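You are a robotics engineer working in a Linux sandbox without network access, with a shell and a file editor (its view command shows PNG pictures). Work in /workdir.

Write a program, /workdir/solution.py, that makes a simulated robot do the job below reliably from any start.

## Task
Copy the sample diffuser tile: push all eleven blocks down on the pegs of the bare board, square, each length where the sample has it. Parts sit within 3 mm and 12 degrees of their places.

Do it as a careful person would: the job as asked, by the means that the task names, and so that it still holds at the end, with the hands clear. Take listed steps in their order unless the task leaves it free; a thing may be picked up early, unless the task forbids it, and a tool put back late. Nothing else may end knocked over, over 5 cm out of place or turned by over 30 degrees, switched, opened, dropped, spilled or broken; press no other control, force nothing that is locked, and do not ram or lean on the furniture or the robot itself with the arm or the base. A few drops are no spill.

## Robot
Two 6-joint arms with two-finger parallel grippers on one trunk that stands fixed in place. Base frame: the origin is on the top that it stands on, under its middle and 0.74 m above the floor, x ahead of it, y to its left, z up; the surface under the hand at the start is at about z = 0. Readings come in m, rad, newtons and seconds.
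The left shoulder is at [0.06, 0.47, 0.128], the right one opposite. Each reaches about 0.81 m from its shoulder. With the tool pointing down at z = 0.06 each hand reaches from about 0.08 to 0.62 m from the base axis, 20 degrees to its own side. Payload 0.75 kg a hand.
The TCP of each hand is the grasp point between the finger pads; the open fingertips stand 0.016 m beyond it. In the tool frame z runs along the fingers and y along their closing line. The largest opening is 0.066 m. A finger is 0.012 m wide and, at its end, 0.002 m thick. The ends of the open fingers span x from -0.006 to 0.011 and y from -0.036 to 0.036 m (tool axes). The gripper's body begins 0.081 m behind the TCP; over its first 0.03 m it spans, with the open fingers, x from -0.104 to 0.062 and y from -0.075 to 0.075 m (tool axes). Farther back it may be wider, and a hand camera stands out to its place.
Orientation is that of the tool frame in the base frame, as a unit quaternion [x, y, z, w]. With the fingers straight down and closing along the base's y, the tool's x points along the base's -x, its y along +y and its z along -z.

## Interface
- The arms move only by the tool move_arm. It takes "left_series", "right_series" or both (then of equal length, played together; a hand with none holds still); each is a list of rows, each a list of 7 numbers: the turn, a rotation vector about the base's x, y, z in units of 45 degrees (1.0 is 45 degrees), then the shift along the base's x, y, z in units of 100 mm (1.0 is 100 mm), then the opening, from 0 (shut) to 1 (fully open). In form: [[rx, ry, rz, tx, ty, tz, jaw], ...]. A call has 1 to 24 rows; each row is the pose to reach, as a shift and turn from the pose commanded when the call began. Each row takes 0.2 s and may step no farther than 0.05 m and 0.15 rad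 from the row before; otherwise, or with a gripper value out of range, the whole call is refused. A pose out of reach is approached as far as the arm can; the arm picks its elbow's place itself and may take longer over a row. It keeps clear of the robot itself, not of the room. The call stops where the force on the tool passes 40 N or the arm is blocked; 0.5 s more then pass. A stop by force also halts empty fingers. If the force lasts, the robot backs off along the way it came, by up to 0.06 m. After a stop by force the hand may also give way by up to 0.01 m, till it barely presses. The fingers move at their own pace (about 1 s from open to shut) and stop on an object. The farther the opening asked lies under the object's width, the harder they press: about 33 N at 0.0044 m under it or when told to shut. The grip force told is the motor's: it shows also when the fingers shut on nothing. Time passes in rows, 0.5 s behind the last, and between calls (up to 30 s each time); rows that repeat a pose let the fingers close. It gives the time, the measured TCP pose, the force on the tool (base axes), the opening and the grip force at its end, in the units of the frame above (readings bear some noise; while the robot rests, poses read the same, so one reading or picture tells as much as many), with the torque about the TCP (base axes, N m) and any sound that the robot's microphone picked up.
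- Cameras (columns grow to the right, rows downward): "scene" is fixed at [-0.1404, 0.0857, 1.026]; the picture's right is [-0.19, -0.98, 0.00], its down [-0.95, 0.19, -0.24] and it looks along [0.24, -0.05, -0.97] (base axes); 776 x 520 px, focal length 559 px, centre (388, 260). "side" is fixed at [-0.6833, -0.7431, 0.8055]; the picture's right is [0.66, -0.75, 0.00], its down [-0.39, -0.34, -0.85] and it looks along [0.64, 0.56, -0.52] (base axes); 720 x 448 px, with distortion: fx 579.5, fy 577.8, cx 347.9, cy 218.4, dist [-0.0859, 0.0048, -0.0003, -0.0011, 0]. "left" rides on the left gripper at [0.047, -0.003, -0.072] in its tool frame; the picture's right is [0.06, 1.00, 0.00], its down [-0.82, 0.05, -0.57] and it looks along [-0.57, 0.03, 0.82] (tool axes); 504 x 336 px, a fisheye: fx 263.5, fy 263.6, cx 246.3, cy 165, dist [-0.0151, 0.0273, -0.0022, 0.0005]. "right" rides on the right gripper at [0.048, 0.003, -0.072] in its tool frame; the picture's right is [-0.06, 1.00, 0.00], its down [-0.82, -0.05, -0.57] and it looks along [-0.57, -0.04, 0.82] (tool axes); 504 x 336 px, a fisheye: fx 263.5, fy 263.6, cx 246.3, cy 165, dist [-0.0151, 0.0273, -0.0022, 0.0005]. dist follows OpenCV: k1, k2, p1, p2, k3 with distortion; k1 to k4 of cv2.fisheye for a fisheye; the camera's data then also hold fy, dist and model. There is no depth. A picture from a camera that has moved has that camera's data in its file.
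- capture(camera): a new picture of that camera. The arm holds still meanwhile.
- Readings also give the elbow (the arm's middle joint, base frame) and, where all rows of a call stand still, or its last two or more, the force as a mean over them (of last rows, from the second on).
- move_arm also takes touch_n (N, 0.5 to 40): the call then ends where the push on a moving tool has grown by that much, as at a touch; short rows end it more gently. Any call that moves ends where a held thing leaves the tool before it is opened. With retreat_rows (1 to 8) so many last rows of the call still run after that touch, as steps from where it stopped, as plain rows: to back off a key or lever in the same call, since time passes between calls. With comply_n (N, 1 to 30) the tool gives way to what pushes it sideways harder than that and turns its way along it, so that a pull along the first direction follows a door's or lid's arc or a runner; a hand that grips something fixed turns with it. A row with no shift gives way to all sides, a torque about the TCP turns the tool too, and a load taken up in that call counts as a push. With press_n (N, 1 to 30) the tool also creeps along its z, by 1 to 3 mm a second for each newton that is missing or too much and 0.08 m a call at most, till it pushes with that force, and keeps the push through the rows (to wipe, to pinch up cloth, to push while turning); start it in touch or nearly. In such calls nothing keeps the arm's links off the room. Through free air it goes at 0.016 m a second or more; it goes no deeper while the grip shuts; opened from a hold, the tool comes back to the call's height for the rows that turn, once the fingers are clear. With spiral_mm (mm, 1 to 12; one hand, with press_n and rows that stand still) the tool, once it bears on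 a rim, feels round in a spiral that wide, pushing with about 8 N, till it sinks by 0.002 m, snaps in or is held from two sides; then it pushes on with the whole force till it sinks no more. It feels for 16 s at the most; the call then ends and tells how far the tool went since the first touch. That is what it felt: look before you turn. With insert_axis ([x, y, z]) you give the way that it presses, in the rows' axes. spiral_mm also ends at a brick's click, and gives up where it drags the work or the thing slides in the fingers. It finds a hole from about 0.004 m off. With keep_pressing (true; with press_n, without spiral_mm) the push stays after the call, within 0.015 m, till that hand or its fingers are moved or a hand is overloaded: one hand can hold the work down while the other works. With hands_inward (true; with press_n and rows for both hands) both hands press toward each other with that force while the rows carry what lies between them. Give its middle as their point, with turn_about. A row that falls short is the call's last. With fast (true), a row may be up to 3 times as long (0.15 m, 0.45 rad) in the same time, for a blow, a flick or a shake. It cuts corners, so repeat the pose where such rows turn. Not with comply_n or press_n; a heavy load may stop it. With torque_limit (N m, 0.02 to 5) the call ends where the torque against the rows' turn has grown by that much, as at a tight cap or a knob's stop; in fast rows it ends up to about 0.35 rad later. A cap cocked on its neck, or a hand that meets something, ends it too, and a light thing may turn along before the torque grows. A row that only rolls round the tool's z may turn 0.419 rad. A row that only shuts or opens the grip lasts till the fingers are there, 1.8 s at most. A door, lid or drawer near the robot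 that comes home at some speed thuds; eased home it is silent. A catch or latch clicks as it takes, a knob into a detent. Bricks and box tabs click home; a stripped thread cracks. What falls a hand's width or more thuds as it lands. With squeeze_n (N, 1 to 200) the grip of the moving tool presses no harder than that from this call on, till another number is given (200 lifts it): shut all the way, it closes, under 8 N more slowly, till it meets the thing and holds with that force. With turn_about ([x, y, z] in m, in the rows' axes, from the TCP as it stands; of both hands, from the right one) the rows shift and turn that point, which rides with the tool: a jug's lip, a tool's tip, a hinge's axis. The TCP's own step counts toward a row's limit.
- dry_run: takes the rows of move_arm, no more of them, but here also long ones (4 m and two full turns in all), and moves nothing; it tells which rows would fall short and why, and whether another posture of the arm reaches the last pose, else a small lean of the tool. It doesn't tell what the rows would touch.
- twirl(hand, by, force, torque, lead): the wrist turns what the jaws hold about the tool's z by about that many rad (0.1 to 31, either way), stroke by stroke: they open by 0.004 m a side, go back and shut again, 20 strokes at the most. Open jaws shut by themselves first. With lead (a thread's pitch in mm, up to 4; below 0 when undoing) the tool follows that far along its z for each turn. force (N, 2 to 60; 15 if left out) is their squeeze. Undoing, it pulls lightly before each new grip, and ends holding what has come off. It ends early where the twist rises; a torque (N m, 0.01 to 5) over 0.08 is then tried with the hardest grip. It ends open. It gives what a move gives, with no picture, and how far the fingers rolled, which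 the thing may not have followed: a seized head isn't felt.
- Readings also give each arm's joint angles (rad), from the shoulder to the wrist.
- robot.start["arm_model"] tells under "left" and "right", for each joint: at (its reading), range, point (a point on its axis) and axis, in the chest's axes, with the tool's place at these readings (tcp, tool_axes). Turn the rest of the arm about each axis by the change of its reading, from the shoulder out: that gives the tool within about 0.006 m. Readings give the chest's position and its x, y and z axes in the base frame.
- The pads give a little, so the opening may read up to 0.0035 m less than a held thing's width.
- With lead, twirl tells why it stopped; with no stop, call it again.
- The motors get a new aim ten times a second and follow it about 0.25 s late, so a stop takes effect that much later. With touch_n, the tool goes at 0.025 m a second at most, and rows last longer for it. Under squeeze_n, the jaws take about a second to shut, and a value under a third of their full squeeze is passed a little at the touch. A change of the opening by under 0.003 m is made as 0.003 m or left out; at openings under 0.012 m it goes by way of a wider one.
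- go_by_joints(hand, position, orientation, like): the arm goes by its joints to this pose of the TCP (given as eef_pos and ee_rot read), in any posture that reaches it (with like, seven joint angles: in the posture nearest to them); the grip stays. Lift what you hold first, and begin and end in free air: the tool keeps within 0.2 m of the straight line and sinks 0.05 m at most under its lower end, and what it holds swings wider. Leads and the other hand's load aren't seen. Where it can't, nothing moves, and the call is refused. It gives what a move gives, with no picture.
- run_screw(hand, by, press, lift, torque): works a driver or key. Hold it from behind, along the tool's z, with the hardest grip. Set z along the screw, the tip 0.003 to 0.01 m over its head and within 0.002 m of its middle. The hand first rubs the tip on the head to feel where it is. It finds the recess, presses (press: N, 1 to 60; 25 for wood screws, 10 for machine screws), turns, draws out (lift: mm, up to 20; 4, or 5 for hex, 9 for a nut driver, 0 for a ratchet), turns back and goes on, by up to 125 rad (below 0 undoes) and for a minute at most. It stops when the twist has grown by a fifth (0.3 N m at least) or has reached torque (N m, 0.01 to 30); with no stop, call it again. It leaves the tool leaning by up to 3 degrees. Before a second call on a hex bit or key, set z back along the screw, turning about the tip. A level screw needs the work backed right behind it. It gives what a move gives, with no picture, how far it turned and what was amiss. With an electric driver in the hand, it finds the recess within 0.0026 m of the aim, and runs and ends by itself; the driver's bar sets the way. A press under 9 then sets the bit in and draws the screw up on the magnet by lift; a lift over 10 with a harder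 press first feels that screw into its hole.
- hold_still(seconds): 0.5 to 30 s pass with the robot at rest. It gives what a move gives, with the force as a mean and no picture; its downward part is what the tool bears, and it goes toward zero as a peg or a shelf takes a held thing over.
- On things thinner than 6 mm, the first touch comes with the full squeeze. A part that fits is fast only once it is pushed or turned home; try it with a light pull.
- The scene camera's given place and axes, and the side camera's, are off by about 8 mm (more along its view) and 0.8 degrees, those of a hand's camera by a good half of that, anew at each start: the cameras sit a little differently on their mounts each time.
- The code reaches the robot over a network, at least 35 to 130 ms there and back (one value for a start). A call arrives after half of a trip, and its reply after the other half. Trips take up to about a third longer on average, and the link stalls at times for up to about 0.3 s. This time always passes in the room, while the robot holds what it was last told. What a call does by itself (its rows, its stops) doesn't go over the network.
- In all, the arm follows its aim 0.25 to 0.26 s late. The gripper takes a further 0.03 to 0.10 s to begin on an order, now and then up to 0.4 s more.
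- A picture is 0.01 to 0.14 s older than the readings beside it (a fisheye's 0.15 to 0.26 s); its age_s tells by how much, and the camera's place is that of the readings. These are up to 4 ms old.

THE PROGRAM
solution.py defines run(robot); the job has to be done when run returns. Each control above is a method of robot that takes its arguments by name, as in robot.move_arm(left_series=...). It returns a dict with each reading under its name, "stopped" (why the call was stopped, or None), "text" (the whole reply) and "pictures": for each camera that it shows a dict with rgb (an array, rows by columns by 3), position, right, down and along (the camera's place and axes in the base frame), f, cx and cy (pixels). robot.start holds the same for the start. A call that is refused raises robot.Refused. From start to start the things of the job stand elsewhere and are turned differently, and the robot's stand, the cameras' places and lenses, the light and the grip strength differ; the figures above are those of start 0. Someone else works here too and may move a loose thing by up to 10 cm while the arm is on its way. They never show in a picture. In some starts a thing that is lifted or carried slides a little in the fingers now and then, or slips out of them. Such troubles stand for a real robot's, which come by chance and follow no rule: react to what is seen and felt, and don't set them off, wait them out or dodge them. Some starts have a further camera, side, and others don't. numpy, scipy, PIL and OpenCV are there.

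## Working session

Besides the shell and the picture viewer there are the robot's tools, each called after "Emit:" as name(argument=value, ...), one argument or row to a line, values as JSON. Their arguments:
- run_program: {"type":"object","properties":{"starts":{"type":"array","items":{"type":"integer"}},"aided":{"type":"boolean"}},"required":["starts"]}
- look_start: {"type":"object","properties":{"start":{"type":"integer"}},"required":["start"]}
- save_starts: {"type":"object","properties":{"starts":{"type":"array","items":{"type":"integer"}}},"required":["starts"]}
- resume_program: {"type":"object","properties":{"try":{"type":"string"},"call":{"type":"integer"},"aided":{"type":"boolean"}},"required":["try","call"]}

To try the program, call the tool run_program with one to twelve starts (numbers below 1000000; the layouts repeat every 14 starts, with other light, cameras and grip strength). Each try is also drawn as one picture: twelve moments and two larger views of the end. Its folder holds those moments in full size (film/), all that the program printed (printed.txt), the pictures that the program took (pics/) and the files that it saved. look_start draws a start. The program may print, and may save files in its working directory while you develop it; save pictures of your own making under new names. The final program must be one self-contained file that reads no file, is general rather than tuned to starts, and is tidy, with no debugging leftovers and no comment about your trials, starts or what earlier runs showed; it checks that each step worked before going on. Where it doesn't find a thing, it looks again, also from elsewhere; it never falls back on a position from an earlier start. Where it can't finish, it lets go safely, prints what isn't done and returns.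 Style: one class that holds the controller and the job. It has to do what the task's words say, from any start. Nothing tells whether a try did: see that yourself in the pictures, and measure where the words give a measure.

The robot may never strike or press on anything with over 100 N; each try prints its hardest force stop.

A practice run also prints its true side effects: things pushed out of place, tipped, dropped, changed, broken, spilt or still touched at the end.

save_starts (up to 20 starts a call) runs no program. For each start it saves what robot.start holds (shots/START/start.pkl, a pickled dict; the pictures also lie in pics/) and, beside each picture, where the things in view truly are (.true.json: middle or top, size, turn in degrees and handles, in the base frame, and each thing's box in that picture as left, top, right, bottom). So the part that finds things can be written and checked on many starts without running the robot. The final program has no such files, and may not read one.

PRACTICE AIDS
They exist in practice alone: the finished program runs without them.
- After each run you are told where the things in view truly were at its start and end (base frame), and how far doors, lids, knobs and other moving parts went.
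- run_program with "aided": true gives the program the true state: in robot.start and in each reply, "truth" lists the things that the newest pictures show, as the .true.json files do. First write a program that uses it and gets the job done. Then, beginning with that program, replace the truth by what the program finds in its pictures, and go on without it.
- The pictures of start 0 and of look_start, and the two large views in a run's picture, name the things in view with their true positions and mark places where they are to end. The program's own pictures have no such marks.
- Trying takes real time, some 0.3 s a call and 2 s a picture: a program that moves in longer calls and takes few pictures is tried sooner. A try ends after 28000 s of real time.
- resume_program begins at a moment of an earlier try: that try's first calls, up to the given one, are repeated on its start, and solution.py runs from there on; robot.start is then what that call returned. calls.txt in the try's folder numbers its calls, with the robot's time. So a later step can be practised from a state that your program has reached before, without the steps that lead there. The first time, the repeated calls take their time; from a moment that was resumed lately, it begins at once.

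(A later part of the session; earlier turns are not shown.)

```bash
cd /workdir; cat src/c_job.py src/d_look.py
```

```text
# --------------------------------------------------------------------------------------------- the robot

class TileBuilder:
    """The controller of both arms and the job. A step that fails raises RuntimeError and is tried anew."""

    def __init__(self, robot):
        self.robot = robot
        self.arms = [self.make_arm('left', 1), self.make_arm('right', -1)]
        self.take_readings(robot.start)
        self.scene = Record(T=camera_pose(robot.start['pictures']['scene']), white=None)
        self.board = None
        self.pattern, self.seated = {}, {}  # by cell: the length that belongs there, the block that is there
        self.loose, self.scenery = [], []

    def make_arm(self, name, side):
        start = self.robot.start
        model, chest = start['arm_model'][name], frame(start['chest axes'], start['chest position'])
        at, limits, points, axes = (np.array(model[key])[JOINTS] for key in ('at', 'range', 'point', 'axis'))
        home = chest @ frame(model['tool_axes'], model['tcp'])
        mount = invert(home) @ camera_pose(start['pictures'][name])
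        return Record(name=name, side=side, at=at, limits=limits, points=apply(chest, points), home=home,
                      axes=axes @ chest[:3, :3].T / np.linalg.norm(axes, axis=1, keepdims=True),
                      told_mount=mount, mount=None, white=None, jaw=1.0, held=None, grip=None,
                      aim=at, friction=np.c_[SAG, PLAY], sightings=[], tried=[],
                      doubt=np.array([np.diag([0.008 ** 2, (0.3 * play) ** 2]) for play in PLAY]))

    # ----------------------------------------------------------------------------------------- moving

    def take_readings(self, reply):
        for arm in self.arms:
            arm.q = np.array(reply[arm.name + '_joint angles'])[JOINTS]
            arm.opening = reply[arm.name + '_gripper_width']
            arm.force = np.array(reply[arm.name + '_contact_force'])

    def misreading(self, arm, q):
        """By how much the true joint angles exceed their readings near q, as the pictures have shown."""
        if not arm.sightings:
            return 0 * q
        places, errors = (np.array(column) for column in zip(*arm.sightings))
        apart = (((np.vstack([q, places[-1]])[:, None] - places) * (1, 1, 1, 1, 1, 0.3)) ** 2).sum(2)
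        weights = 1 / (apart + 0.2 ** 2) ** 2
        usual = weights @ errors / weights.sum(1, keepdims=True)
        return usual[:-1] + (errors[-1] - usual[-1]) * np.exp(-apart[:-1, -1:] / 0.4 ** 2)

    def joints(self, arm):
        return arm.q + self.misreading(arm, arm.q[None])[0]

    def tool(self, arm):
        """Where the tool truly is."""
        return forward(arm, self.joints(arm)[None])[0][0]

    def rows(self, arm, aims):
        poses = forward(arm, np.vstack([arm.aim, aims]))[0]
        change = gap(poses[1:], poses[0])
        for before, turn in zip(change[:, 3:], change[1:, 3:]):
            if before @ turn < -2:  # past half a turn: keep counting the same way round
                turn *= 1 - 2 * np.pi / np.linalg.norm(turn)
        rows = np.c_[change[:, 3:] / (np.pi / 4), 10 * change[:, :3], np.full(len(change), arm.jaw)]
        return {arm.name + '_series': rows.tolist()}

    def play(self, arm, aims, **options):
        """Command a series of joint aims. Returns whether the series ran to its end."""
        poses = forward(arm, np.vstack([arm.aim, aims]))[0]
        counts = 1 + (strides(gap(poses[1:], poses[:-1])) / 1.4).astype(int)
        aims = np.concatenate([np.linspace(a, b, n + 1)[1:] for a, b, n in zip([arm.aim, *aims], aims, counts)])
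        for first in range(0, len(aims), 24):
            reply = self.robot.move_arm(**self.rows(arm, aims[first:first + 24]), **options)
            self.take_readings(reply)
            arm.aim = aims[first:first + 24][-1]
            whole = not reply['stopped'] and 'out of reach' not in reply['text']
            if options or not whole:
                self.reset_aim(arm)
            if arm.held and arm.opening < 0.8 * SIDE:
                arm.held = None
                raise RuntimeError('the block slipped out of the hand')
            if not whole:
                return False
        return True

    def reset_aim(self, arm):
        """Command a known pose that keeps the arm where it is, for the rows that follow to count from."""
        for arm.aim in (arm.q + arm.friction[:, 0], arm.q):
            T = forward(arm, arm.aim[None])[0][0]
            try:
                return self.take_readings(self.robot.go_by_joints(
                    hand=arm.name, position=T[:3, 3].tolist(), like=np.insert(arm.aim, 2, 0).tolist(),
                    orientation=Rotation.from_matrix(T[:3, :3]).as_quat().tolist()))
            except self.robot.Refused:
                arm.doubt[:, 0, 0] += PLAY ** 2

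    def follow(self, arm, path, free=True):
        """Take the joint readings along a path, aiming beyond it by the lag that friction causes."""
        lag, way, aims = arm.aim - arm.q, np.zeros(6), []
        for step, q in zip(np.diff(np.vstack([arm.q, path]), axis=0), path):
            moving = np.minimum(np.abs(step) / 0.001, 1)
            way += moving * (np.sign(step) - way)
            lag = lag + moving * (arm.friction[:, 0] + np.sign(step) * arm.friction[:, 1] - lag)
            aims.append(q + lag)
        arm.doubt[:, 0, 0] += (0.01 * np.linalg.norm(path[-1] - arm.q)) ** 2 + (0.2 * SCATTER) ** 2
        if not self.play(arm, np.array(aims + aims[-1:])):
            raise RuntimeError(f'the {arm.name} arm was stopped on its way')
        for j in np.flatnonzero((np.abs(way) > 0.9) & (free and np.linalg.norm(arm.force) < 10)):
            h = np.array([1, way[j]])
            gain = arm.doubt[j] @ h / (h @ arm.doubt[j] @ h + SCATTER[j] ** 2)
            arm.friction[j] += gain * (arm.aim[j] - arm.q[j] - h @ arm.friction[j])
            arm.doubt[j] -= np.outer(gain, h @ arm.doubt[j])
        arm.friction = np.clip(arm.friction, np.c_[SAG - 0.02, 0.4 * PLAY], np.c_[SAG + 0.02, 2 * PLAY])

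    def readings_for(self, arm, poses):
        """The joint readings that put the true tool at these poses, in steps as short as rows."""
        poses = in_steps(np.concatenate([self.tool(arm)[None], poses]))
        path = [self.joints(arm)]
        for T in poses:
            q, reached = inverse(arm, T[None], path[-1], 0)
            if not reached[0]:
                raise RuntimeError(f'the way is out of reach of the {arm.name} arm')
            path.append(q[0])
        return path[1:] - self.misreading(arm, np.array(path[1:]))

    def glide(self, arm, *poses):
        self.follow(arm, self.readings_for(arm, np.array(poses)))

    def nudge(self, arm, goal, point, slack, free=True):
        """A small move toward a tool pose, by just those joints that gain more than their scatter costs.

        The slack tells what errors matter, in the turn and in the place of the given point.
        """
        (T,), (J,) = forward(arm, self.joints(arm)[None])
        lever, wanted = point - T[:3, 3], gap(goal, T)
        J[:3] += np.cross(J[3:].T, lever).T
        wanted[:3] += np.cross(wanted[3:], lever)
        J, wanted = J / slack[:, None], wanted / slack
        steps = []
        for used in itertools.product((0, 1), repeat=6):
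            step = np.linalg.lstsq(J * used, wanted, rcond=None)[0]
            steps.append((((J @ step - wanted) ** 2).sum() + ((J * used * SCATTER) ** 2).sum(), step))
        step = min(steps[1:], key=lambda pair: pair[0])[1]
        count = 1 + int(np.abs(step).max() / 0.04)
        self.follow(arm, arm.q + np.outer(np.arange(1, count + 1) / count, step), free)

    def set_opening(self, arm, opening):
        arm.jaw = opening / FULL_OPENING
        self.play(arm, np.array([arm.aim] * 3))

    def bodies(self):
        return self.tile() + self.loose + self.scenery

    def tile(self):
        return [self.board, *self.seated.values()] if self.board else []

    def route(self, arm, start, goal, load=None, without=None, clearance=0.022):
        """Tool poses from start to goal that pass round the robot and low over all else, with a load."""
        ends = inverse(arm, np.array([start, goal]))[0]
        points = gripper_points(FULL_OPENING)
        if load is not None:
            points = np.concatenate([points, load])
        along, way = np.linspace(0, 1, 41)[:, None], goal[:3, 3] - start[:3, 3]
        poses = forward(arm, ends[0] + along * (ends[1] - ends[0]))[0]
        poses[:, :3, 3] = start[:3, 3] + along * way
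        bulges = grid([0, 0.03, 0.06, 0.1], np.arange(-0.09, 0.1, 0.03), [0]).reshape(-1, 3)
        choices = pose(bulges[:, None] * np.sin(np.pi * along)) @ poses
        crowding = (np.maximum(0.07 - room(arm, choices, points), 0) ** 3).mean(1)
        poses = choices[(crowding + 1e-3 * (bulges ** 2).sum(1)).argmin()]
        places = apply(poses, points)
        lack = (relief([b for b in self.bodies() if b is not without], 0.018)(places) - places[..., 2]).max(1)
        needed = maximum_filter1d(poses[:, 2, 3] + lack + clearance, 5)
        height = np.maximum(poses[:, 2, 3], needed)
        poses[:, 2, 3] = np.minimum(np.maximum.accumulate(height), np.maximum.accumulate(height[::-1])[::-1])
        return np.concatenate([poses, [goal]])

    def travel(self, arm, goal):
        load = apply(arm.grip @ invert(arm.held.T), corners(arm.held)) if arm.held else None
        self.glide(arm, *self.route(arm, self.tool(arm), goal, load))

    def make_way(self, arm=None):
        """Park the arms other than this one."""
        for other in self.arms:
            if other is not arm and np.linalg.norm(gap(rest_pose(other), self.tool(other))[:3]) > 0.05:
                self.travel(other, rest_pose(other))

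    # ---------------------------------------------------------------------------------------- looking

    def capture(self, camera):
        return self.robot.capture(camera=camera)['pictures'][camera]

    def locate(self, view, doubt, reaches, slide):
        """Fit the camera and the map to a picture; if they match badly, begin again from the best slide."""
        tile, bodies = self.tile(), self.tile() + self.loose
        groups = [([body], middle(body), spread(0.0002, yaw=1)) for body in tile[1:]]
        groups += [([body], middle(body), spread(0.003, yaw=4)) for body in self.loose]
        groups += [(tile, middle(self.board), spread(0.001, yaw=0.4)), (None, view.T[:3, 3], doubt)]
        before, camera, best = [body.T for body in bodies], view.T, None
        for wide in (False, True):
            for body, T in zip(bodies, before):
                body.T = T
            view.T = camera
            if wide:
                view.T = invert(best_slide(view, bodies, slide)) @ camera
            edges = fit(view, bodies, groups, (16, 10, 6, 3, 2) if wide else reaches)
            if best is None or share(edges.found) > share(best[0].found) + 0.05:
                best = edges, view.T, [(body.T, body.seen) for body in bodies]
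            if share(edges.found) > 0.85:
                break
        view.edges, view.T, results = best
        view.match = share(view.edges.found)
        view.tile_match = share(view.edges.found[view.edges.owner < len(tile)])
        for body, old, (new, body.seen) in zip(bodies, before, results):
            body.T = new if view.match > 0.45 and (body.seen > 0.55 or body in tile) else old
        for cell, body in self.seated.items():
            body.T = on_table(*apply(self.board.T, CELLS)[cell, :2], yaw_of(body.T)) @ pose(PLATE[2] * UP)

    def hand_view(self, arm):
        """A hand camera's view, without the fingers."""
        picture = self.capture(arm.name)
        if arm.mount is None:
            arm.mount = calibrate_mount([picture, self.robot.start['pictures'][arm.name]], arm.told_mount,
                                        arm.opening)
        view = make_view(picture, self.tool(arm) @ arm.mount, arm.white)
        arm.white = view.white
        for side in (1, -1):
            line = finger_line(arm.opening, side, np.arange(0, len(FINGER) - 0.9, 0.25))
            cover(view, project(picture, apply(invert(arm.mount), line)))
        return view

    def look(self, arm):
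        """Take a hand picture. It corrects the hand's pose, the map and the hold on the block."""
        whole = self.hand_view(arm)
        view = Record(**vars(whole))
        if arm.held:
            arm.held.T = self.tool(arm) @ arm.grip
            spots = pixels(view, apply(arm.held.T, outline(arm.held, view, 8)[0]))
            cover(view, cv2.convexHull(np.float32(spots))[:, 0])
        moved = np.linalg.norm(arm.q - arm.sightings[-1][0]) if arm.sightings else 1
        doubt = min(1, 0.15 + 2 * moved) * spread(0.01, 0.008, 2.5, 2.5)
        self.locate(view, doubt, (16, 10, 6, 3, 2) if moved > 0.1 else (6, 3, 2), 0.02 if arm.sightings else 0.06)
        view.q = arm.q
        if view.match > 0.45:
            self.note_sighting(arm, view)
        if arm.held:
            self.measure_hold(arm, whole)
        return view

    def note_sighting(self, arm, view):
        true = inverse(arm, (view.T @ invert(arm.mount))[None], view.q)[0][0]
        arm.sightings = [old for old in arm.sightings if np.linalg.norm(old[0] - view.q) > 0.1]
        arm.sightings.append((view.q, true - view.q))

    def measure_hold(self, arm, view):
        """Find how the held block sits between the pads, also after it has slid or swung."""
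        view.T, to_tool = arm.mount, invert(self.tool(arm))
        behind = [Record(**{**vars(other), 'T': to_tool @ other.T}) for other in self.tile() + self.loose]
        body, before = block(arm.held.kind, None), between_pads(arm.grip)
        freedom = np.r_[0.002, 0.0004, 0.002, np.array([0.5, 3, 0.5]) * DEGREE]

        def refit(start, others, reaches):
            body.T = start
            fit(view, others + [body], [([body], PAD * UP, freedom)], reaches)
            moved = np.linalg.norm(corners(body) - corners(block(body.kind, before)), axis=1).mean()
            return Record(merit=body.seen - 6 * min(moved, 0.03), seen=body.seen, grip=body.T)

        best = refit(before, behind, (5, 3, 2))
        if best.seen < 0.8:
            slides = grid([-0.005, 0, 0.005], [0], np.arange(-0.008, 0.017, 0.004), [0],
                          np.arange(-30, 31, 10) * DEGREE, [0]).reshape(-1, 6)
            other = max((refit(start, [], (10, 5, 2)) for start in shifted(before, slides, PAD * UP)),
                        key=lambda result: result.merit)
            other = refit(between_pads(other.grip), behind, (5, 3, 2))
            best = other if other.merit > best.merit + 0.05 else best
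        arm.held.seen, arm.grip = best.seen, best.grip if best.seen > 0.5 else before

    def overviews(self):
        """Views of the whole table: the scene camera's with the arms out of the way, then each hand's."""
        self.make_way()
        view = make_view(self.capture('scene'), self.scene.T, self.scene.white)
        self.scene.white = view.white
        yield view
        for arm in self.arms:
            self.make_way(arm)
            self.travel(arm, pose((0.2, 0.12 * arm.side, 0.27)) @ DOWN)
            yield self.hand_view(arm)

    def take_stock(self, view):
        """Strike blocks off the map where a picture shows bare table, and add those that it shows anew."""
        self.loose = [body for body in self.loose if rim_votes(view, body, 0.006).mean() > -0.3]
        for lying, needed in ((False, 0.8), (True, 0.8), (False, 0.6), (True, 0.65)):
            found = []
            for kind in self.lacking() if self.pattern or not lying else ():
                size = (LENGTH[kind], SIDE, SIDE) if lying else (SIDE, SIDE, LENGTH[kind])
                found += [(score, block(kind, T @ laid(kind) if lying else T))
                          for score, T in footprints(view, kind, size, self.bodies(), 6) if score > 0.7]
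            for _, body in sorted(found, key=lambda pair: -pair[0]):
                if body.kind in self.lacking() and vacant(middle(body), self.bodies(), 0.014):
                    fit(view, self.tile() + self.loose + [body], [([body], middle(body), spread(0.004, yaw=15))],
                        (8, 4, 2, 2))
                    if body.seen > needed and rim_votes(view, body, 0.005).mean() > 0.3:
                        body.doubtful = np.linalg.norm(middle(body) - view.T[:3, 3]) > 0.25
                        self.loose.append(body)

    def lacking(self):
        """The lengths of which fewer blocks are known than the sample has."""
        known = [body.kind for body in self.loose + list(self.seated.values()) + [arm.held for arm in self.arms]
                 if body]
        return [kind for kind in LENGTH if known.count(kind) < list(self.pattern.values()).count(kind)
                or not self.pattern]

    def search(self):
        """Look for blocks from close by, first where the mast's head hides the table."""
        for (x, y, yaw), arm in itertools.product(((0.06, 0.29, -90), (0.2, 0.3, -60), (0.22, 0.2, 150),
                                                   (0.2, 0.3, 20)), self.arms[::-1]):
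            if not self.lacking():
                return
            self.make_way(arm)
            self.travel(arm, pose((x, y * arm.side, 0.24), yaw * arm.side * DEGREE * UP) @ DOWN)
            self.take_stock(self.look(arm))

    def survey(self):
        """Map the board, the blocks and the things about them, and read the sample."""
        for overview in self.overviews():
            score, T = footprints(overview, 'beige', PLATE, [], 1, 0.003)[0]
            if score > 0.6:
                break
        else:
            raise RuntimeError('the bare board is not to be seen')
        self.board, self.loose = box('beige', PLATE, T), []
        fit(overview, [self.board], [([self.board], middle(self.board), spread(0.005, yaw=5))])
        sample_tile = find_sample(overview, [self.board])
        self.scenery = sample_tile + find_sign(overview, [body.kind for body in sample_tile[1:]],
                                               [self.board] + sample_tile)
        score, T = footprints(overview, 'card', CARTON, self.bodies(), 1, 0.005)[0]
        if score > 0.6:
            self.scenery.append(box('card', CARTON, T))
        self.take_stock(overview)

        self.board.pegs = list(range(len(CELLS)))
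        views, shade = [], np.zeros(len(CELLS))
        for arm in self.arms:
            self.make_way(arm)
            self.travel(arm, pose(self.board.T[:3, 3] + (-0.01, 0.03 * arm.side, 0.2), (0, 12 * DEGREE, 0)) @ DOWN)
            views.append(self.look(arm))
            if views[-1].match < 0.45:
                raise RuntimeError('the hand does not see the board')
            shade += peg_shade(views[-1], self.board)
        self.board.pegs.remove(shade.argmin())

        for view in [overview] + views:
            fit(view, sample_tile, [(None, middle(sample_tile[0]), spread(0.005, 0.002, 0.3, 2))])
        kinds = [body.kind for body in read_tile([overview] + views, sample_tile[0].T)[1][1:]]
        if LENGTH[kinds[shade.argmin()]] > LENGTH[kinds[::-1][shade.argmin()]]:
            kinds.reverse()
        self.pattern = {cell: kinds[cell] for cell in self.board.pegs}
        self.centre_map(views)
        self.search()

    def centre_map(self, views):
        """Shift the map, which the scene camera drew, to where the hands place it on average."""
        errors = [gap(forward(arm, view.q[None])[0][0], view.T @ invert(arm.mount))[:3]
                  for arm, view in zip(self.arms, views)]
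        shift = pose(np.mean(errors, 0) * (1, 1, 0))
        for thing in self.bodies() + views + [self.scene]:
            thing.T = shift @ thing.T
        for arm, view in zip(self.arms, views):
            self.note_sighting(arm, view)

    def find_board(self, view):
        """Fit the map to an overview; if the board has been moved, find it again. Tells if it is seen."""
        camera, tile, results = view.T, self.tile(), []
        self.locate(view, spread(0.005, 0.005, 0.5, 0.5), (8, 4, 2), 0.02)
        if view.tile_match > 0.7:
            return True
        view.T, yaw = camera, yaw_of(self.board.T)
        for _, T in [(0, self.board.T)] + footprints(view, 'kit', PLATE, self.scenery, 2, 0.004):
            self.move_tile(on_table(*T[:2, 3], yaw + wrapped(yaw_of(T) - yaw)))
            self.move_tile(best_slide(view, tile, 0.036, 25) @ self.board.T)
            edges = fit(view, tile, [(tile, middle(self.board), spread(0.01, yaw=8))])
            results.append((share(edges.found), self.board.T))
        match, T = max(results, key=lambda pair: pair[0])
        self.move_tile(T)
        return match > 0.55

    def move_tile(self, T):
        motion = T @ invert(self.board.T)
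        for body in self.tile():
            body.T = motion @ body.T
```

```bash
cd /workdir; cat src/e_work.py
```

```text
    # --------------------------------------------------------------------------------------- planning

    def rate(self, arm, poses, others, margin, lift):
        """What speaks against each tool pose; infinite if it is out of reach or too near to something."""
        q, reached = inverse(arm, poses)
        high, reached_high = inverse(arm, raised(poses, lift), q)
        points = apply(poses, gripper_points(OPENING))
        tight, roomy = ((points[..., 2] - relief(others, wide)(points)).min(1) for wide in (margin, margin + 0.008))
        own = np.minimum(*[room(arm, raised(poses, height), gripper_points(OPENING)) for height in (0, lift)])
        tries = sum(strides(gap(poses, T)) < 0.8 for T in arm.tried)
        cost = (4 * np.maximum(0.8 - np.minimum(q[:, 2], high[:, 2]), 0) + 100 * np.maximum(0.05 - own, 0)
                + 200 * np.clip(0.008 - roomy, 0, 0.01) + 0.2 * np.abs(q[:, 5]) + 3 * tries)
        return np.where(reached & reached_high & (tight > 0.002) & (own > 0.005) & (tries < 3), cost, np.inf)

    def others(self, body):
        return [other for other in self.bodies() if other is not body]

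    def moves(self, body, targets, pitches, margin):
        """For each target pose of a block, the ways to get it there, cheapest first."""
        lift = max([LENGTH[other.kind] for other in self.seated.values()] + [0.03]) + 0.02
        ways = [[] for _ in targets]
        for arm, (pitch, cost) in itertools.product(self.arms, pitches):
            holds = hold_on(body.kind, pitch)
            picks = self.rate(arm, body.T @ holds, self.others(body), 0.005, 0.07)
            if np.isfinite(picks).any():
                places = self.rate(arm, (targets[:, None] @ holds).reshape(-1, 4, 4), self.others(body), margin, lift)
                costs = cost + picks[:, None] + places.reshape(-1, 1, 4)
                for n, i, j in np.argwhere(np.isfinite(costs)):
                    ways[n].append(Record(cost=costs[n, i, j], arm=arm, block=body, hold=holds[i], cell=None,
                                          target=targets[n] @ holds[j] @ invert(holds[i])))
        return [sorted(options, key=lambda move: move.cost) for options in ways]

    def open_places(self, body, lying):
        """Poses for a block on open table, and how little they suit."""
        spots = grid(np.arange(0.06, 0.42, 0.03), np.arange(-0.48, 0.49, 0.03), [0]).reshape(-1, 3)
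        out = np.min([np.hypot(*(spots - arm.points[0])[:, :2].T) for arm in self.arms], 0)
        reach = 0.04 + lying * LENGTH[body.kind] / 2
        costs = (30 * np.maximum(0.27 - out, 0) + 5 * np.hypot(*(spots - body.T[:3, 3])[:, :2].T)
                 + sum(~vacant(spots, self.others(body), reach + more) for more in (0.015, 0.03)))
        usable = np.flatnonzero(vacant(spots, self.others(body), reach) & (out > 0.2))
        usable = usable[costs[usable].argsort()[:60]]
        yaws = np.arange(0, 2 * np.pi if lying else np.pi / 2, np.pi / 4)
        places = pose(spots[usable, None], np.outer(yaws, UP)).reshape(-1, 4, 4)
        return places @ laid(body.kind) if lying else places, np.repeat(costs[usable], len(yaws))

    def table_moves(self, body, lying, pitches):
        """The best way to each open place, cheapest first."""
        places, costs = self.open_places(body, lying)
        ways = self.moves(body, places, pitches, 0.01)
        return [ways[n][0] for n in sorted(np.flatnonzero(list(map(len, ways))),
                                           key=lambda n: costs[n] + ways[n][0].cost)]

    def open_cells(self, kind):
        return [cell for cell in self.pattern if self.pattern[cell] == kind and cell not in self.seated]

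    def seatings(self, body):
        """For each cell that lacks such a block, the ways to seat it there."""
        cells = self.open_cells(body.kind)
        pitches = ALONG if standing(body) and not body.inverted else ()
        ways = self.moves(body, self.board.T @ pose(CELLS[cells]), pitches, 0.001)
        for cell, options in zip(cells, ways):
            for move in options:
                move.cell = cell
        return ways

    def turnings(self, body):
        """Ways to stand a lying block up, or to lay one down that stands on its head."""
        return self.table_moves(body, body.inverted, ASLANT) if body.inverted or not standing(body) else []

    def possible(self, move):
        """Whether the robot agrees that it can make the whole move, even a little nearer to its shoulder."""
        self.make_way(move.arm)
        arm, margin = move.arm, 0.012 if move.cell is None else 0.002
        pick, place = (pose(margin * UP * -0.5 + margin * (arm.points[0] - T[:3, 3]) * (1, 1, 0)
                            / np.hypot(*(arm.points[0] - T[:3, 3])[:2])) @ T @ move.hold
                       for T in (move.block.T, move.target))
        load = apply(invert(move.hold) @ invert(move.block.T), corners(move.block))
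        try:
            path = self.readings_for(arm, np.concatenate([self.route(arm, self.tool(arm), pick, without=move.block),
                                                          self.route(arm, pick, place, load, move.block)]))
        except RuntimeError:
            return False
        lowest = int(np.linalg.norm(forward(arm, path)[0][:, :3, 3] - pick[:3, 3], axis=1).argmin())
        path = path[np.unique(np.r_[np.linspace(0, len(path) - 1, 23).round().astype(int), lowest])]
        return 'fall short' not in self.robot.dry_run(**self.rows(arm, path + arm.friction[:, 0]))['text']

    def proposals(self, blocks):
        """Moves that seat one of these blocks, then those that turn one, then those that make either possible."""
        ways = [self.seatings(body) for body in blocks]
        for _ in range(60):
            costs = np.array([[options[0].cost if options else 99 for options in row] for row in ways])
            i, j = min(zip(*linear_sum_assignment(costs)), key=lambda pair: costs[pair])
            if ways[i][j]:
                yield ways[i][j].pop(0)
        for body in blocks:
            yield from self.turnings(body)[:20]
        for body in blocks:
            for other in sorted(self.loose, key=lambda other: np.linalg.norm(middle(other) - middle(body)))[:4]:
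                moves = self.table_moves(other, not standing(other), ALONG if standing(other) else ACROSS)
                for move in moves[:100 if other is body else 5]:
                    here, other.T = other.T, move.target
                    helps = any(map(self.possible, sum((ways[:2] for ways in self.seatings(body)), [])
                                    + self.turnings(body)[:4]))
                    other.T = here
                    if helps:
                        yield move

    def next_move(self):
        """The best move for a block of the shortest length that is still to be seated."""
        kind = next(filter(self.open_cells, LENGTH))
        blocks = [body for body in self.loose if body.kind == kind]
        if not blocks:
            raise RuntimeError(f'no {kind} block is to be seen')
        for move in filter(self.possible, self.proposals(blocks)):
            return move
        raise RuntimeError(f'no {kind} block can be brought to its place')

    # ---------------------------------------------------------------------------------------- the job

    def check_block(self, view, body):
        """Make sure that a block is as the map has it, with its hole away from the hand."""
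        if body.seen < (0.75 if body.doubtful else 0.45):
            self.loose.remove(body)
            self.take_stock(view)
            raise RuntimeError(f'the {body.kind} block is not as it was')
        body.doubtful = False
        if not body.inverted and hole_shade(view, body) > 0.2:
            body.inverted = True
            settle(body, body.T)
            raise RuntimeError(f'the {body.kind} block is the wrong way round')

    def pick(self, arm, body, hold):
        """Grip a block, with the tool at the given pose in the block's frame."""
        arm.jaw = OPENING / FULL_OPENING
        arm.tried.append(body.T @ hold)
        self.travel(arm, raised(body.T @ hold, 0.07))
        for _ in range(8):
            self.check_block(self.look(arm), body)
            goal = body.T @ hold
            error = gap(self.tool(arm), goal)
            off, tilt = np.linalg.norm(error[:2]), np.linalg.norm(error[3:])
            if off < 0.002 and abs(error[2]) < 0.0015 and tilt < 1.5 * DEGREE:
                break
            if error[2] < 0.006:
                self.nudge(arm, goal, goal[:3, 3], spread(0.001, 0.0007, 0.7, 0.7))
            else:
                ready = error[2] < 0.04 and off < 0.005 and tilt < 4 * DEGREE
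                self.glide(arm, raised(goal, 0 if ready else 0.03))
        if off > 0.005 or abs(error[2]) > 0.004:
            raise RuntimeError(f'the hand does not get round the {body.kind} block')
        self.set_opening(arm, 0)
        if abs(arm.opening - SIDE) > 0.004:
            self.set_opening(arm, OPENING)
            body.doubtful = True
            raise RuntimeError(f'the grip on the {body.kind} block failed')
        self.loose.remove(body)
        arm.held, arm.grip = body, between_pads(invert(self.tool(arm)) @ body.T)

    def let_go(self, arm):
        """Open the fingers and draw them up, off the block."""
        arm.held = None
        self.set_opening(arm, OPENING)
        self.glide(arm, raised(self.tool(arm), 0.05))

    def put_down(self, arm, target):
        """Set the held block on the table."""
        body = arm.held
        arm.tried.append(target @ invert(arm.grip))
        self.travel(arm, raised(target, 0.035) @ invert(arm.grip))
        for height in (0.01, -0.005):
            self.look(arm)
            self.follow(arm, self.readings_for(arm, (raised(target, height) @ invert(arm.grip))[None]), height > 0)
        self.loose.append(body)
        settle(body, target)
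        body.doubtful = True
        self.let_go(arm)
        self.look(arm)

    def put_aside(self, arm):
        """Set the held block on open table, standing if its hold allows that."""
        arm.held.T, options = self.tool(arm) @ arm.grip, []
        for lying in (False, True):
            places, costs = self.open_places(arm.held, lying)
            places = (places[:, None] @ QUARTERS).reshape(-1, 4, 4)
            poses = places @ invert(arm.grip)
            costs = np.repeat(costs, 4) + 10 * lying + self.rate(arm, poses, self.bodies(), 0.01, 0.05)
            options += zip(costs + np.linalg.norm(gap(poses, self.tool(arm))[:, 3:], axis=1), places)
        cost, target = min(options, key=lambda pair: pair[0], default=(np.inf, None))
        if np.isinf(cost):
            raise RuntimeError('there is no room to put the block down')
        self.put_down(arm, target)

    def offset(self, arm, cell):
        """The held block's place and tilt, and its turn from square, as seen from a cell."""
        T = invert(self.board.T @ pose(CELLS[cell])) @ self.tool(arm) @ arm.grip
        return Record(place=T[:2, 3], height=T[2, 3], tilt=np.linalg.norm(T[:2, 2]), yaw=wrapped(yaw_of(T)), T=T)

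    def sight(self, arm, cell):
        """The offset after a new look."""
        if self.look(arm).tile_match < 0.55:
            raise RuntimeError('the board is not where it was')
        now = self.offset(arm, cell)
        if arm.held.seen < 0.35 or now.tilt > 12 * DEGREE:
            raise RuntimeError('the block has shifted in the fingers')
        return now

    def steer(self, arm, cell, height, place=(0, 0), free=True):
        """Move the held block's foot to this height and place over a cell, upright and square."""
        now = self.offset(arm, cell)
        goal = self.board.T @ pose(CELLS[cell] + (*place, height), (yaw_of(now.T) - now.yaw) * UP)
        foot = (self.tool(arm) @ arm.grip)[:3, 3]
        self.nudge(arm, goal @ invert(arm.grip), foot, spread(0.0004, 0.001, 0.6, 0.3), free)

    def lower(self, arm, cell):
        """Bring the held block down past the tops of its neighbours and of its peg, lined up above each."""
        near = [(LENGTH[body.kind], (CELLS[other] - CELLS[cell])[:2]) for other, body in self.seated.items()
                if np.linalg.norm(CELLS[other] - CELLS[cell]) < 1.6 * SIDE]
        push = 0
        for slack in np.linspace(1, 2, 60):
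            now = self.sight(arm, cell)
            if now.height < PEG_HEIGHT - 0.003:
                return now
            gate = max([top for top, _ in near if top < now.height + 0.002] + [PEG_HEIGHT])
            step = 0.014 if any(top > gate for top, _ in near) else 0.06
            sides = np.array([np.sign(way) for top, way in near if top >= gate > PEG_HEIGHT] + [(0, 0)])
            place = -0.001 * (sides.max(0) + sides.min(0))
            above, off = now.height - gate, np.linalg.norm(now.place - place)
            square = abs(now.yaw) < 1.1 * slack * DEGREE and now.tilt < 2 * slack * DEGREE
            if above > 0.006:
                push = 0
                self.steer(arm, cell, max(now.height - step, gate + 0.003), place)
            elif push < 0.012 and (above < -0.0015 or square and off < (0.0012 if push else 0.002)):
                push += 0.005
                self.steer(arm, cell, gate - push, place, False)
            else:
                push = 0
                self.steer(arm, cell, gate + 0.003, place)
        raise RuntimeError('the block does not find its peg')

    def press_home(self, arm, cell):
        """Push the held block down on its peg till it stands on the board."""
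        for _ in range(3):
            now = self.lower(arm, cell)
            for push in (0.012, 0.02):
                if np.linalg.norm(now.place) < 0.003:
                    self.steer(arm, cell, -push, now.place, False)
                    now = self.sight(arm, cell)
                    if now.height < 0.001 and np.linalg.norm(now.place) < 0.003:
                        return self.reset_aim(arm)
            self.steer(arm, cell, PEG_HEIGHT + 0.003, now.place)
        raise RuntimeError('the block does not go down on its peg')

    def seat(self, arm, cell, target):
        """Put the held block on a cell's peg, square, and see that it stays down when it is let go."""
        body = arm.held
        top = max([LENGTH[other.kind] for other in self.seated.values()] + [PEG_HEIGHT])
        arm.tried.append(target @ invert(arm.grip))
        self.travel(arm, raised(target, top + 0.025) @ invert(arm.grip))
        self.press_home(arm, cell)
        for _ in range(3):
            if abs(self.offset(arm, cell).yaw) < 0.8 * DEGREE:
                break
            self.steer(arm, cell, 0, self.offset(arm, cell).place, False)
            self.look(arm)
        body.T = self.tool(arm) @ arm.grip
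        self.seated[cell] = body
        self.board.pegs.remove(cell)
        self.let_go(arm)
        view = self.look(arm)
        if body.seen < 0.7:
            perched = block(body.kind, raised(body.T, PEG_HEIGHT))
            fit(view, [other for other in self.tile() if other is not body] + [perched],
                [([perched], middle(perched), spread(0.002, 0.003, 2, 2))])
            if perched.seen > body.seen + 0.2 and perched.T[2, 3] > PLATE[2] + 0.002:
                del self.seated[cell]
                self.board.pegs.append(cell)
                self.loose.append(perched)
                raise RuntimeError('the block has not stayed down')

    def clear_hands(self):
        """Take the hands from where they start, over the things, to where they hide nothing."""
        for arm in self.arms:
            self.reset_aim(arm)
            here = self.tool(arm)
            way = [pose((0.24, here[1, 3] + 0.03 * arm.side, 0.25)) @ DOWN, rest_pose(arm)]
            lifted = raised(here, max(0.245 - here[2, 3], 0))
            self.glide(arm, *[lifted] * int(inverse(arm, lifted[None])[1][0]), *way)

    def free_hands(self):
        """Put down what a hand holds, and lift the hands off whatever is under them."""
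        for arm in self.arms:
            if arm.held:
                self.put_aside(arm)
            here = self.tool(arm)
            if here[2, 3] < 0.15:
                self.glide(arm, raised(here, 0.05))

    def recover(self):
        """Bring the map up to date."""
        for view in self.overviews():
            if self.find_board(view):
                self.take_stock(view)
                return self.search()
        raise RuntimeError('the board is not to be seen')

    def advance(self):
        """Move one block: onto its peg if that can be done, else a stage nearer to that."""
        move = self.next_move()
        self.pick(move.arm, move.block, move.hold)
        if move.cell is None:
            self.put_down(move.arm, move.target)
        else:
            self.seat(move.arm, move.cell, move.target)

    def attempt(self, *steps):
        """Take steps until one fails. Returns whether all of them worked."""
        try:
            for step in steps:
                step()
        except (RuntimeError, self.robot.Refused) as trouble:
            print('Trouble:', trouble)
            return False
        return True

    def build(self):
        self.attempt(self.clear_hands)
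        if not any(self.attempt(self.survey) for _ in range(3)):
            print('Not done: the board and the sample could not be made out.')
        else:
            settled, tries = True, 0
            while len(self.seated) < len(self.pattern) and tries < 12:
                done = len(self.seated)
                settled = self.attempt(*[self.free_hands, self.recover] * (not settled), self.advance)
                tries = 0 if len(self.seated) > done else tries + 1
            for kind in filter(self.open_cells, LENGTH):
                print(f'Not done: {len(self.open_cells(kind))} {kind} still to be seated.')
        any(self.attempt(self.free_hands, self.make_way) for _ in range(3))


def run(robot):
    TileBuilder(robot).build()
```

```bash
cd /workdir; cat dev/dbg.py dev/dbg2.py; cat dev/replay.py dev/check.py dev/ctx.sh dev/mont.py; ls runs | tail -15; ls shots/33 shots/33/pics
```

```text
# ======================================================================= development only
import copy, pickle, time, traceback
np.set_printoptions(precision=2, suppress=True, linewidth=220)
U = np.array([1e3, 1e3, 1e3, 57.3, 57.3, 57.3])
TRACE = open('trace.txt', 'w')
def note(*a):
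    print(*a, file=TRACE, flush=True)

class Proxy:
    def __init__(s, robot):
        s.r = robot; s.start = robot.start; s.Refused = robot.Refused; s.log = [('start', {}, robot.start)]; s.n = 0
        s.truth = robot.start.get('truth')
    def __getattr__(s, name):
        def call(**kw):
            try:
                rep = getattr(s.r, name)(**kw)
            except s.r.Refused as e:
                note('REFUSED', name, e); raise
            s.n += 1
            s.log.append((name, kw, rep))
            if rep.get('truth'): s.truth = rep['truth']
            if rep.get('stopped'): note(s.n, 'STOPPED', rep['stopped'])
            extra = [l for l in rep['text'].split('\n') if not l.startswith(('clock', 'left_', 'right_', 'chest', 'taken', 'stops so far', 'stopped in', 'truth')) and 'joints allow' not in l and 'every row is in reach' not in l]
            if extra: note(s.n, name, [x[:150] for x in extra])
            return rep
        return call

def true_bodies(truth):
    B = []
    for t in truth:
        if 'board' in t['name']:
            B.insert(0, box('beige', PLATE, on_table(*t['centre'][:2], wrapped(np.radians(t['yaw'] + 90), np.pi))))
        if 'block' in t['name'] and t['tilt'] < 5:
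            kind = [k for k, l in LENGTH.items() if abs(l - t['size'][2]) < .002]
            if kind: B.append(block(kind[0], on_table(*t['centre'][:2], np.radians(t['yaw']))))
    return B

def draw(view, bodies, scale=2):
    im = cv2.resize(view.picture['rgb'][..., ::-1], None, fx=scale, fy=scale, interpolation=cv2.INTER_CUBIC)
    if not bodies: return im
    bodies = [Record(**{**vars(b), 'kind': 'beige' if b.kind == 'card' else b.kind}) for b in bodies]
    v = Record(**vars(view)); e = fit(v, bodies, [(None, v.T[:3, 3], spread())], (2,))
    for p, f in zip(e.spots, e.found):
        cv2.circle(im, tuple(int(x) for x in np.round(((p + .5) * scale - .5) * 16)), 16, (0, 255, 0) if f else (0, 0, 255), -1, cv2.LINE_AA, 4)
    return im

def plain(x):
    if isinstance(x, Record): return {'_r': {k: plain(v) for k, v in vars(x).items() if k != 'tag'}}
    if isinstance(x, dict): return {k: plain(v) for k, v in x.items()}
    if isinstance(x, list): return [plain(v) for v in x]
    return x

def unplain(x):
    if isinstance(x, dict) and '_r' in x: return Record(tag=object(), **{k: unplain(v) for k, v in x['_r'].items()})
    if isinstance(x, dict): return {k: unplain(v) for k, v in x.items()}
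    if isinstance(x, list): return [unplain(v) for v in x]
    return x

import os
START = int(os.getcwd().split('start')[-1]) if 'start' in os.getcwd() else -1
FORCE = {39: ['orange', 'brown']}.get(START, [])
class Dev(TileBuilder):
    states = {}
    def state(s): return copy.deepcopy(plain({k: v for k, v in vars(s).items() if k not in ('robot', 'cell', 'whole')}))
    def look(s, arm):
        s.states[s.robot.n + 1] = s.state()
        t = time.process_time(); v = super().look(arm); t = time.process_time() - t
        E = gap(s.tool(arm), forward(arm, arm.q[None])[0][0]) * U
        txt = ''
        if arm.held and getattr(s, 'cell', None) is not None:
            o = s.offset(arm, s.cell)
            txt = 'off %s z %.1f tilt %.1f yaw %.1f | held %.2f foot %s' % (o.place * 1e3, o.height * 1e3, o.tilt * 57.3, o.yaw * 57.3, arm.held.seen, arm.grip[:3, 3] * 1e3)
        elif arm.held: txt = 'held %.2f foot %s low %.1f' % (arm.held.seen, arm.grip[:3, 3] * 1e3, corners(block(arm.held.kind, s.tool(arm) @ arm.grip))[:, 2].min() * 1e3)
        elif getattr(s, 'aimed', None):
            b, h = s.aimed; txt = 'pick err %s seen %.2f hole %.2f' % (gap(s.tool(arm), b.T @ h) * U, b.seen, hole_shade(v, b))
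        note(s.robot.n, arm.name[0], 'm %.2f/%d b%.2f' % (v.match, len(v.edges.found), v.tile_match), 'E', E.round(1), txt, 'F', arm.force.round(), '%.1fs' % t)
        im = draw(v, s.tile() + s.loose)
        if arm.held:
            v2 = Record(**vars(v)); v2.T = s.tool(arm) @ arm.mount
            for p in pixels(v2, apply(s.tool(arm) @ arm.grip, outline(arm.held, v2, 4)[0])):
                cv2.circle(im, tuple(int(x) for x in np.round(((p + .5) * 2 - .5) * 16)), 16, (255, 0, 255), -1, cv2.LINE_AA, 4)
        cv2.imwrite('f%03d.jpg' % s.robot.n, im)
        return v
    def steer(s, arm, cell, height, place=(0, 0), free=True):
        note('    steer %.1f %.1f z %.1f' % (place[0] * 1e3, place[1] * 1e3, height * 1e3)); super().steer(arm, cell, height, place, free)
    def take_stock(s, view):
        super().take_stock(view)
        note(s.robot.n, 'stock', [(b.kind[:2] + '-' * (not standing(b)), *(middle(b) * 1e3).round().astype(int).tolist()) for b in s.loose])
        cv2.imwrite('s%03d.jpg' % s.robot.n, draw(view, s.bodies()))
    def survey(s):
        super().survey()
        note('pattern', ' '.join(s.pattern.get(c, '-')[:2] for c in range(12)), 'scenery', len(s.scenery), 'mounts', [(a.mount - a.told_mount)[:3, 3] * 1e3 for a in s.arms])
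    def next_move(s):
        for kind in list(FORCE):
            if next(filter(s.open_cells, LENGTH)) == kind and len(s.open_cells(kind)) == 1:
                FORCE.remove(kind); [b for b in s.loose if b.kind == kind][0].inverted = True
        t = time.process_time(); m = super().next_move(); c = m.cell
        note('== move', m.arm.name, m.block.kind, m.block.T[:2, 3] * 1e3, 'cell', c, 'cost %.1f' % m.cost, 'pitch %.0f' % np.degrees(np.arccos(-m.hold[2, 2])), '%.1fs' % (time.process_time() - t))
        if c is None: note('   target', m.target[:3, 3] * 1e3, 'axis', m.target[:3, 2])
        return m
    def pick(s, arm, body, hold):
        s.aimed = (body, hold); s.cell = None
        try: super().pick(arm, body, hold)
        finally: s.aimed = None
        note(s.robot.n, 'gripped', arm.opening, s.robot.log[-1][2][arm.name + '_grip_force'])
    def seat(s, arm, cell, *a):
        s.cell = cell
        try: super().seat(arm, cell, *a)
        finally: s.cell = None
        note(s.robot.n, 'seated', cell, 'seen %.2f' % s.seated[cell].seen, 'friction', arm.friction.T.ravel() * 1e3)

import builtins
def print(*a, **k):
    if 'file' not in k: note(*a)
    builtins.print(*a, **k)

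def run(robot):
    r = Proxy(robot); j = Dev(r)
    try:
        j.build(); r.capture(camera='scene')
    except Exception:
        note(traceback.format_exc()); builtins.print(traceback.format_exc()[-600:])
    finally:
        pickle.dump(dict(log=r.log, states=j.states, end=j.state()), open('log.pkl', 'wb'))
"""replay.py RUNGLOB [every] : redo logged looks with the present code"""
import sys,glob,pickle,os
sys.path.insert(0,'/workdir/dev')
from lib import *
class Fake:
    class Refused(Exception): pass
    def __init__(s,D,n): s.start=D['log'][0][2]; s.rep=D['log'][n][2]
    def capture(s,camera): return s.rep
def restore(D,n,cls=TileBuilder):
    j=cls.__new__(cls); st=unplain(D['states'][n]); st.pop('aimed',None)
    vars(j).update(st); j.robot=Fake(D,n)
    for a in j.arms:
        for k,v in dict(tried=[]).items():
            if not hasattr(a,k): setattr(a,k,v)
    arm=[a for a in j.arms if a.name==D['log'][n][1]['camera']][0]
    return j,arm
def load(run): return pickle.load(open(f'/workdir/runs/{run}/log.pkl','rb'))
def one(run,every):
    D=load(run); out=[]
    for n in sorted(D['states'])[2::every]:
        if n>=len(D['log']): continue
        j,arm=restore(D,n); v=j.look(arm)
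        out.append((run,n,v.match,v.tile_match,int((v.edges.owner<len(j.tile())).sum()),invert(j.board.T)@v.T,arm.held.seen if arm.held else -1,None if not arm.held else arm.grip.copy()))
    return out
if __name__=='__main__':
    from multiprocessing import Pool
    cv2.setNumThreads(1)
    runs=[os.path.basename(p) for p in sorted(glob.glob('/workdir/runs/'+sys.argv[1]))]
    with Pool(2) as p: R=sum(p.starmap(one,[(r,int(sys.argv[2])) for r in runs]),[])
    pickle.dump(R,open('/workdir/tmp/%s.pkl'%sys.argv[3],'wb'))
    m=np.array([r[2:5] for r in R]); print(len(R),'match',np.percentile(m[:,0],[0,1,5,25,50]),'tile',np.percentile(m[m[:,2]>60,1],[0,1,5,25,50]))
import sys; sys.path.insert(0,'/workdir/dev')
from replay import *
PAT='teal beige brown orange beige brown - teal orange beige teal beige'.split()
for p in sorted(glob.glob('/workdir/runs/'+sys.argv[1]),key=lambda p:(p.split('_start')[0],int(p.split('start')[-1]))):
    D=load(os.path.basename(p)); tr=D['log'][-1][2].get('truth') or []; txt=open(p+'/trace.txt').read()
    res='?'
    bs=[t for t in tr if 'board' in t['name']]
    if bs:
        best=None
        for flip in (90,270):
            B=on_table(*bs[0]['centre'][:2],np.radians(bs[0]['yaw']+flip)); ok=0; worst=np.zeros(3)
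            for t in tr:
                if 'block' not in t['name']: continue
                L=max(t['size']) if max(t['size'])>.04 else .03; l=apply(invert(B),[t['centre']])[0]-L/2*UP; c=np.linalg.norm(CELLS-l,axis=1).argmin(); e=l-CELLS[c]
                err=np.array([np.hypot(*e[:2])*1e3,abs(e[2])*1e3,abs(wrapped(np.radians(t['yaw']-bs[0]['yaw'])))*57.3])
                if PAT[c]!='-' and abs(LENGTH[PAT[c]]-L)<.003 and err[0]<3 and err[1]<3 and t['tilt']<5: ok+=1; worst=np.maximum(worst,err)
            if best is None or ok>best[0]: best=ok,worst
        res='%d/%d worst %s'%(best[0],sum('block' in t['name'] for t in tr),best[1].round(1))
    F=max(np.linalg.norm(r.get(s+'_contact_force',[0])) for _,_,r in D['log'] for s in ('left','right'))
    builtins.print(os.path.basename(p),res,'calls',len(D['log']),'maxF %.0f'%F,'|',[l[13:45] for l in txt.split('\n') if l.startswith('Trouble')][:6],'CRASH' if 'Traceback' in txt else '')
#!/bin/bash
# ctx.sh RUN N BEFORE : lines before the Nth trouble
f=/workdir/runs/$1/trace.txt; l=$(grep -n "^Trouble" $f | sed -n "$2p" | cut -d: -f1); b=${3:-6}
sed -n "$((l>b?l-b:1)),$((l+${4:-0}))p" $f | cut -c1-${5:-175}
import sys,cv2,numpy as np,glob
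run=sys.argv[1];ims=[]
for n in sys.argv[2:]:
    f=glob.glob(f'/workdir/runs/{run}/{n}.jpg')+glob.glob(f'/workdir/runs/{run}/f{n:0>3}.jpg')+glob.glob(f'/workdir/runs/{run}/s{n:0>3}.jpg')
    im=cv2.resize(cv2.imread(f[0]),(756,504),interpolation=cv2.INTER_AREA);cv2.putText(im,n,(5,22),0,.8,(0,255,255),2);ims.append(im)
if len(ims)%2: ims.append(0*ims[0])
cv2.imwrite('/workdir/tmp/m.jpg',np.vstack([np.hstack(ims[i:i+2]) for i in range(0,len(ims),2)]),[1,88])
024_start18
024_start23
024_start25
025_start20
025_start22
025_start24
025_start26
025_start27
025_start28
025_start29
025_start30
025_start31
025_start33
025_start35
025_start39
shots/33:
pics
start.pkl

shots/33/pics:
000_left.json
000_left.png
000_left.true.json
000_right.json
000_right.png
000_right.true.json
000_scene.json
000_scene.png
000_scene.true.json
000_side.json
000_side.png
000_side.true.json
```

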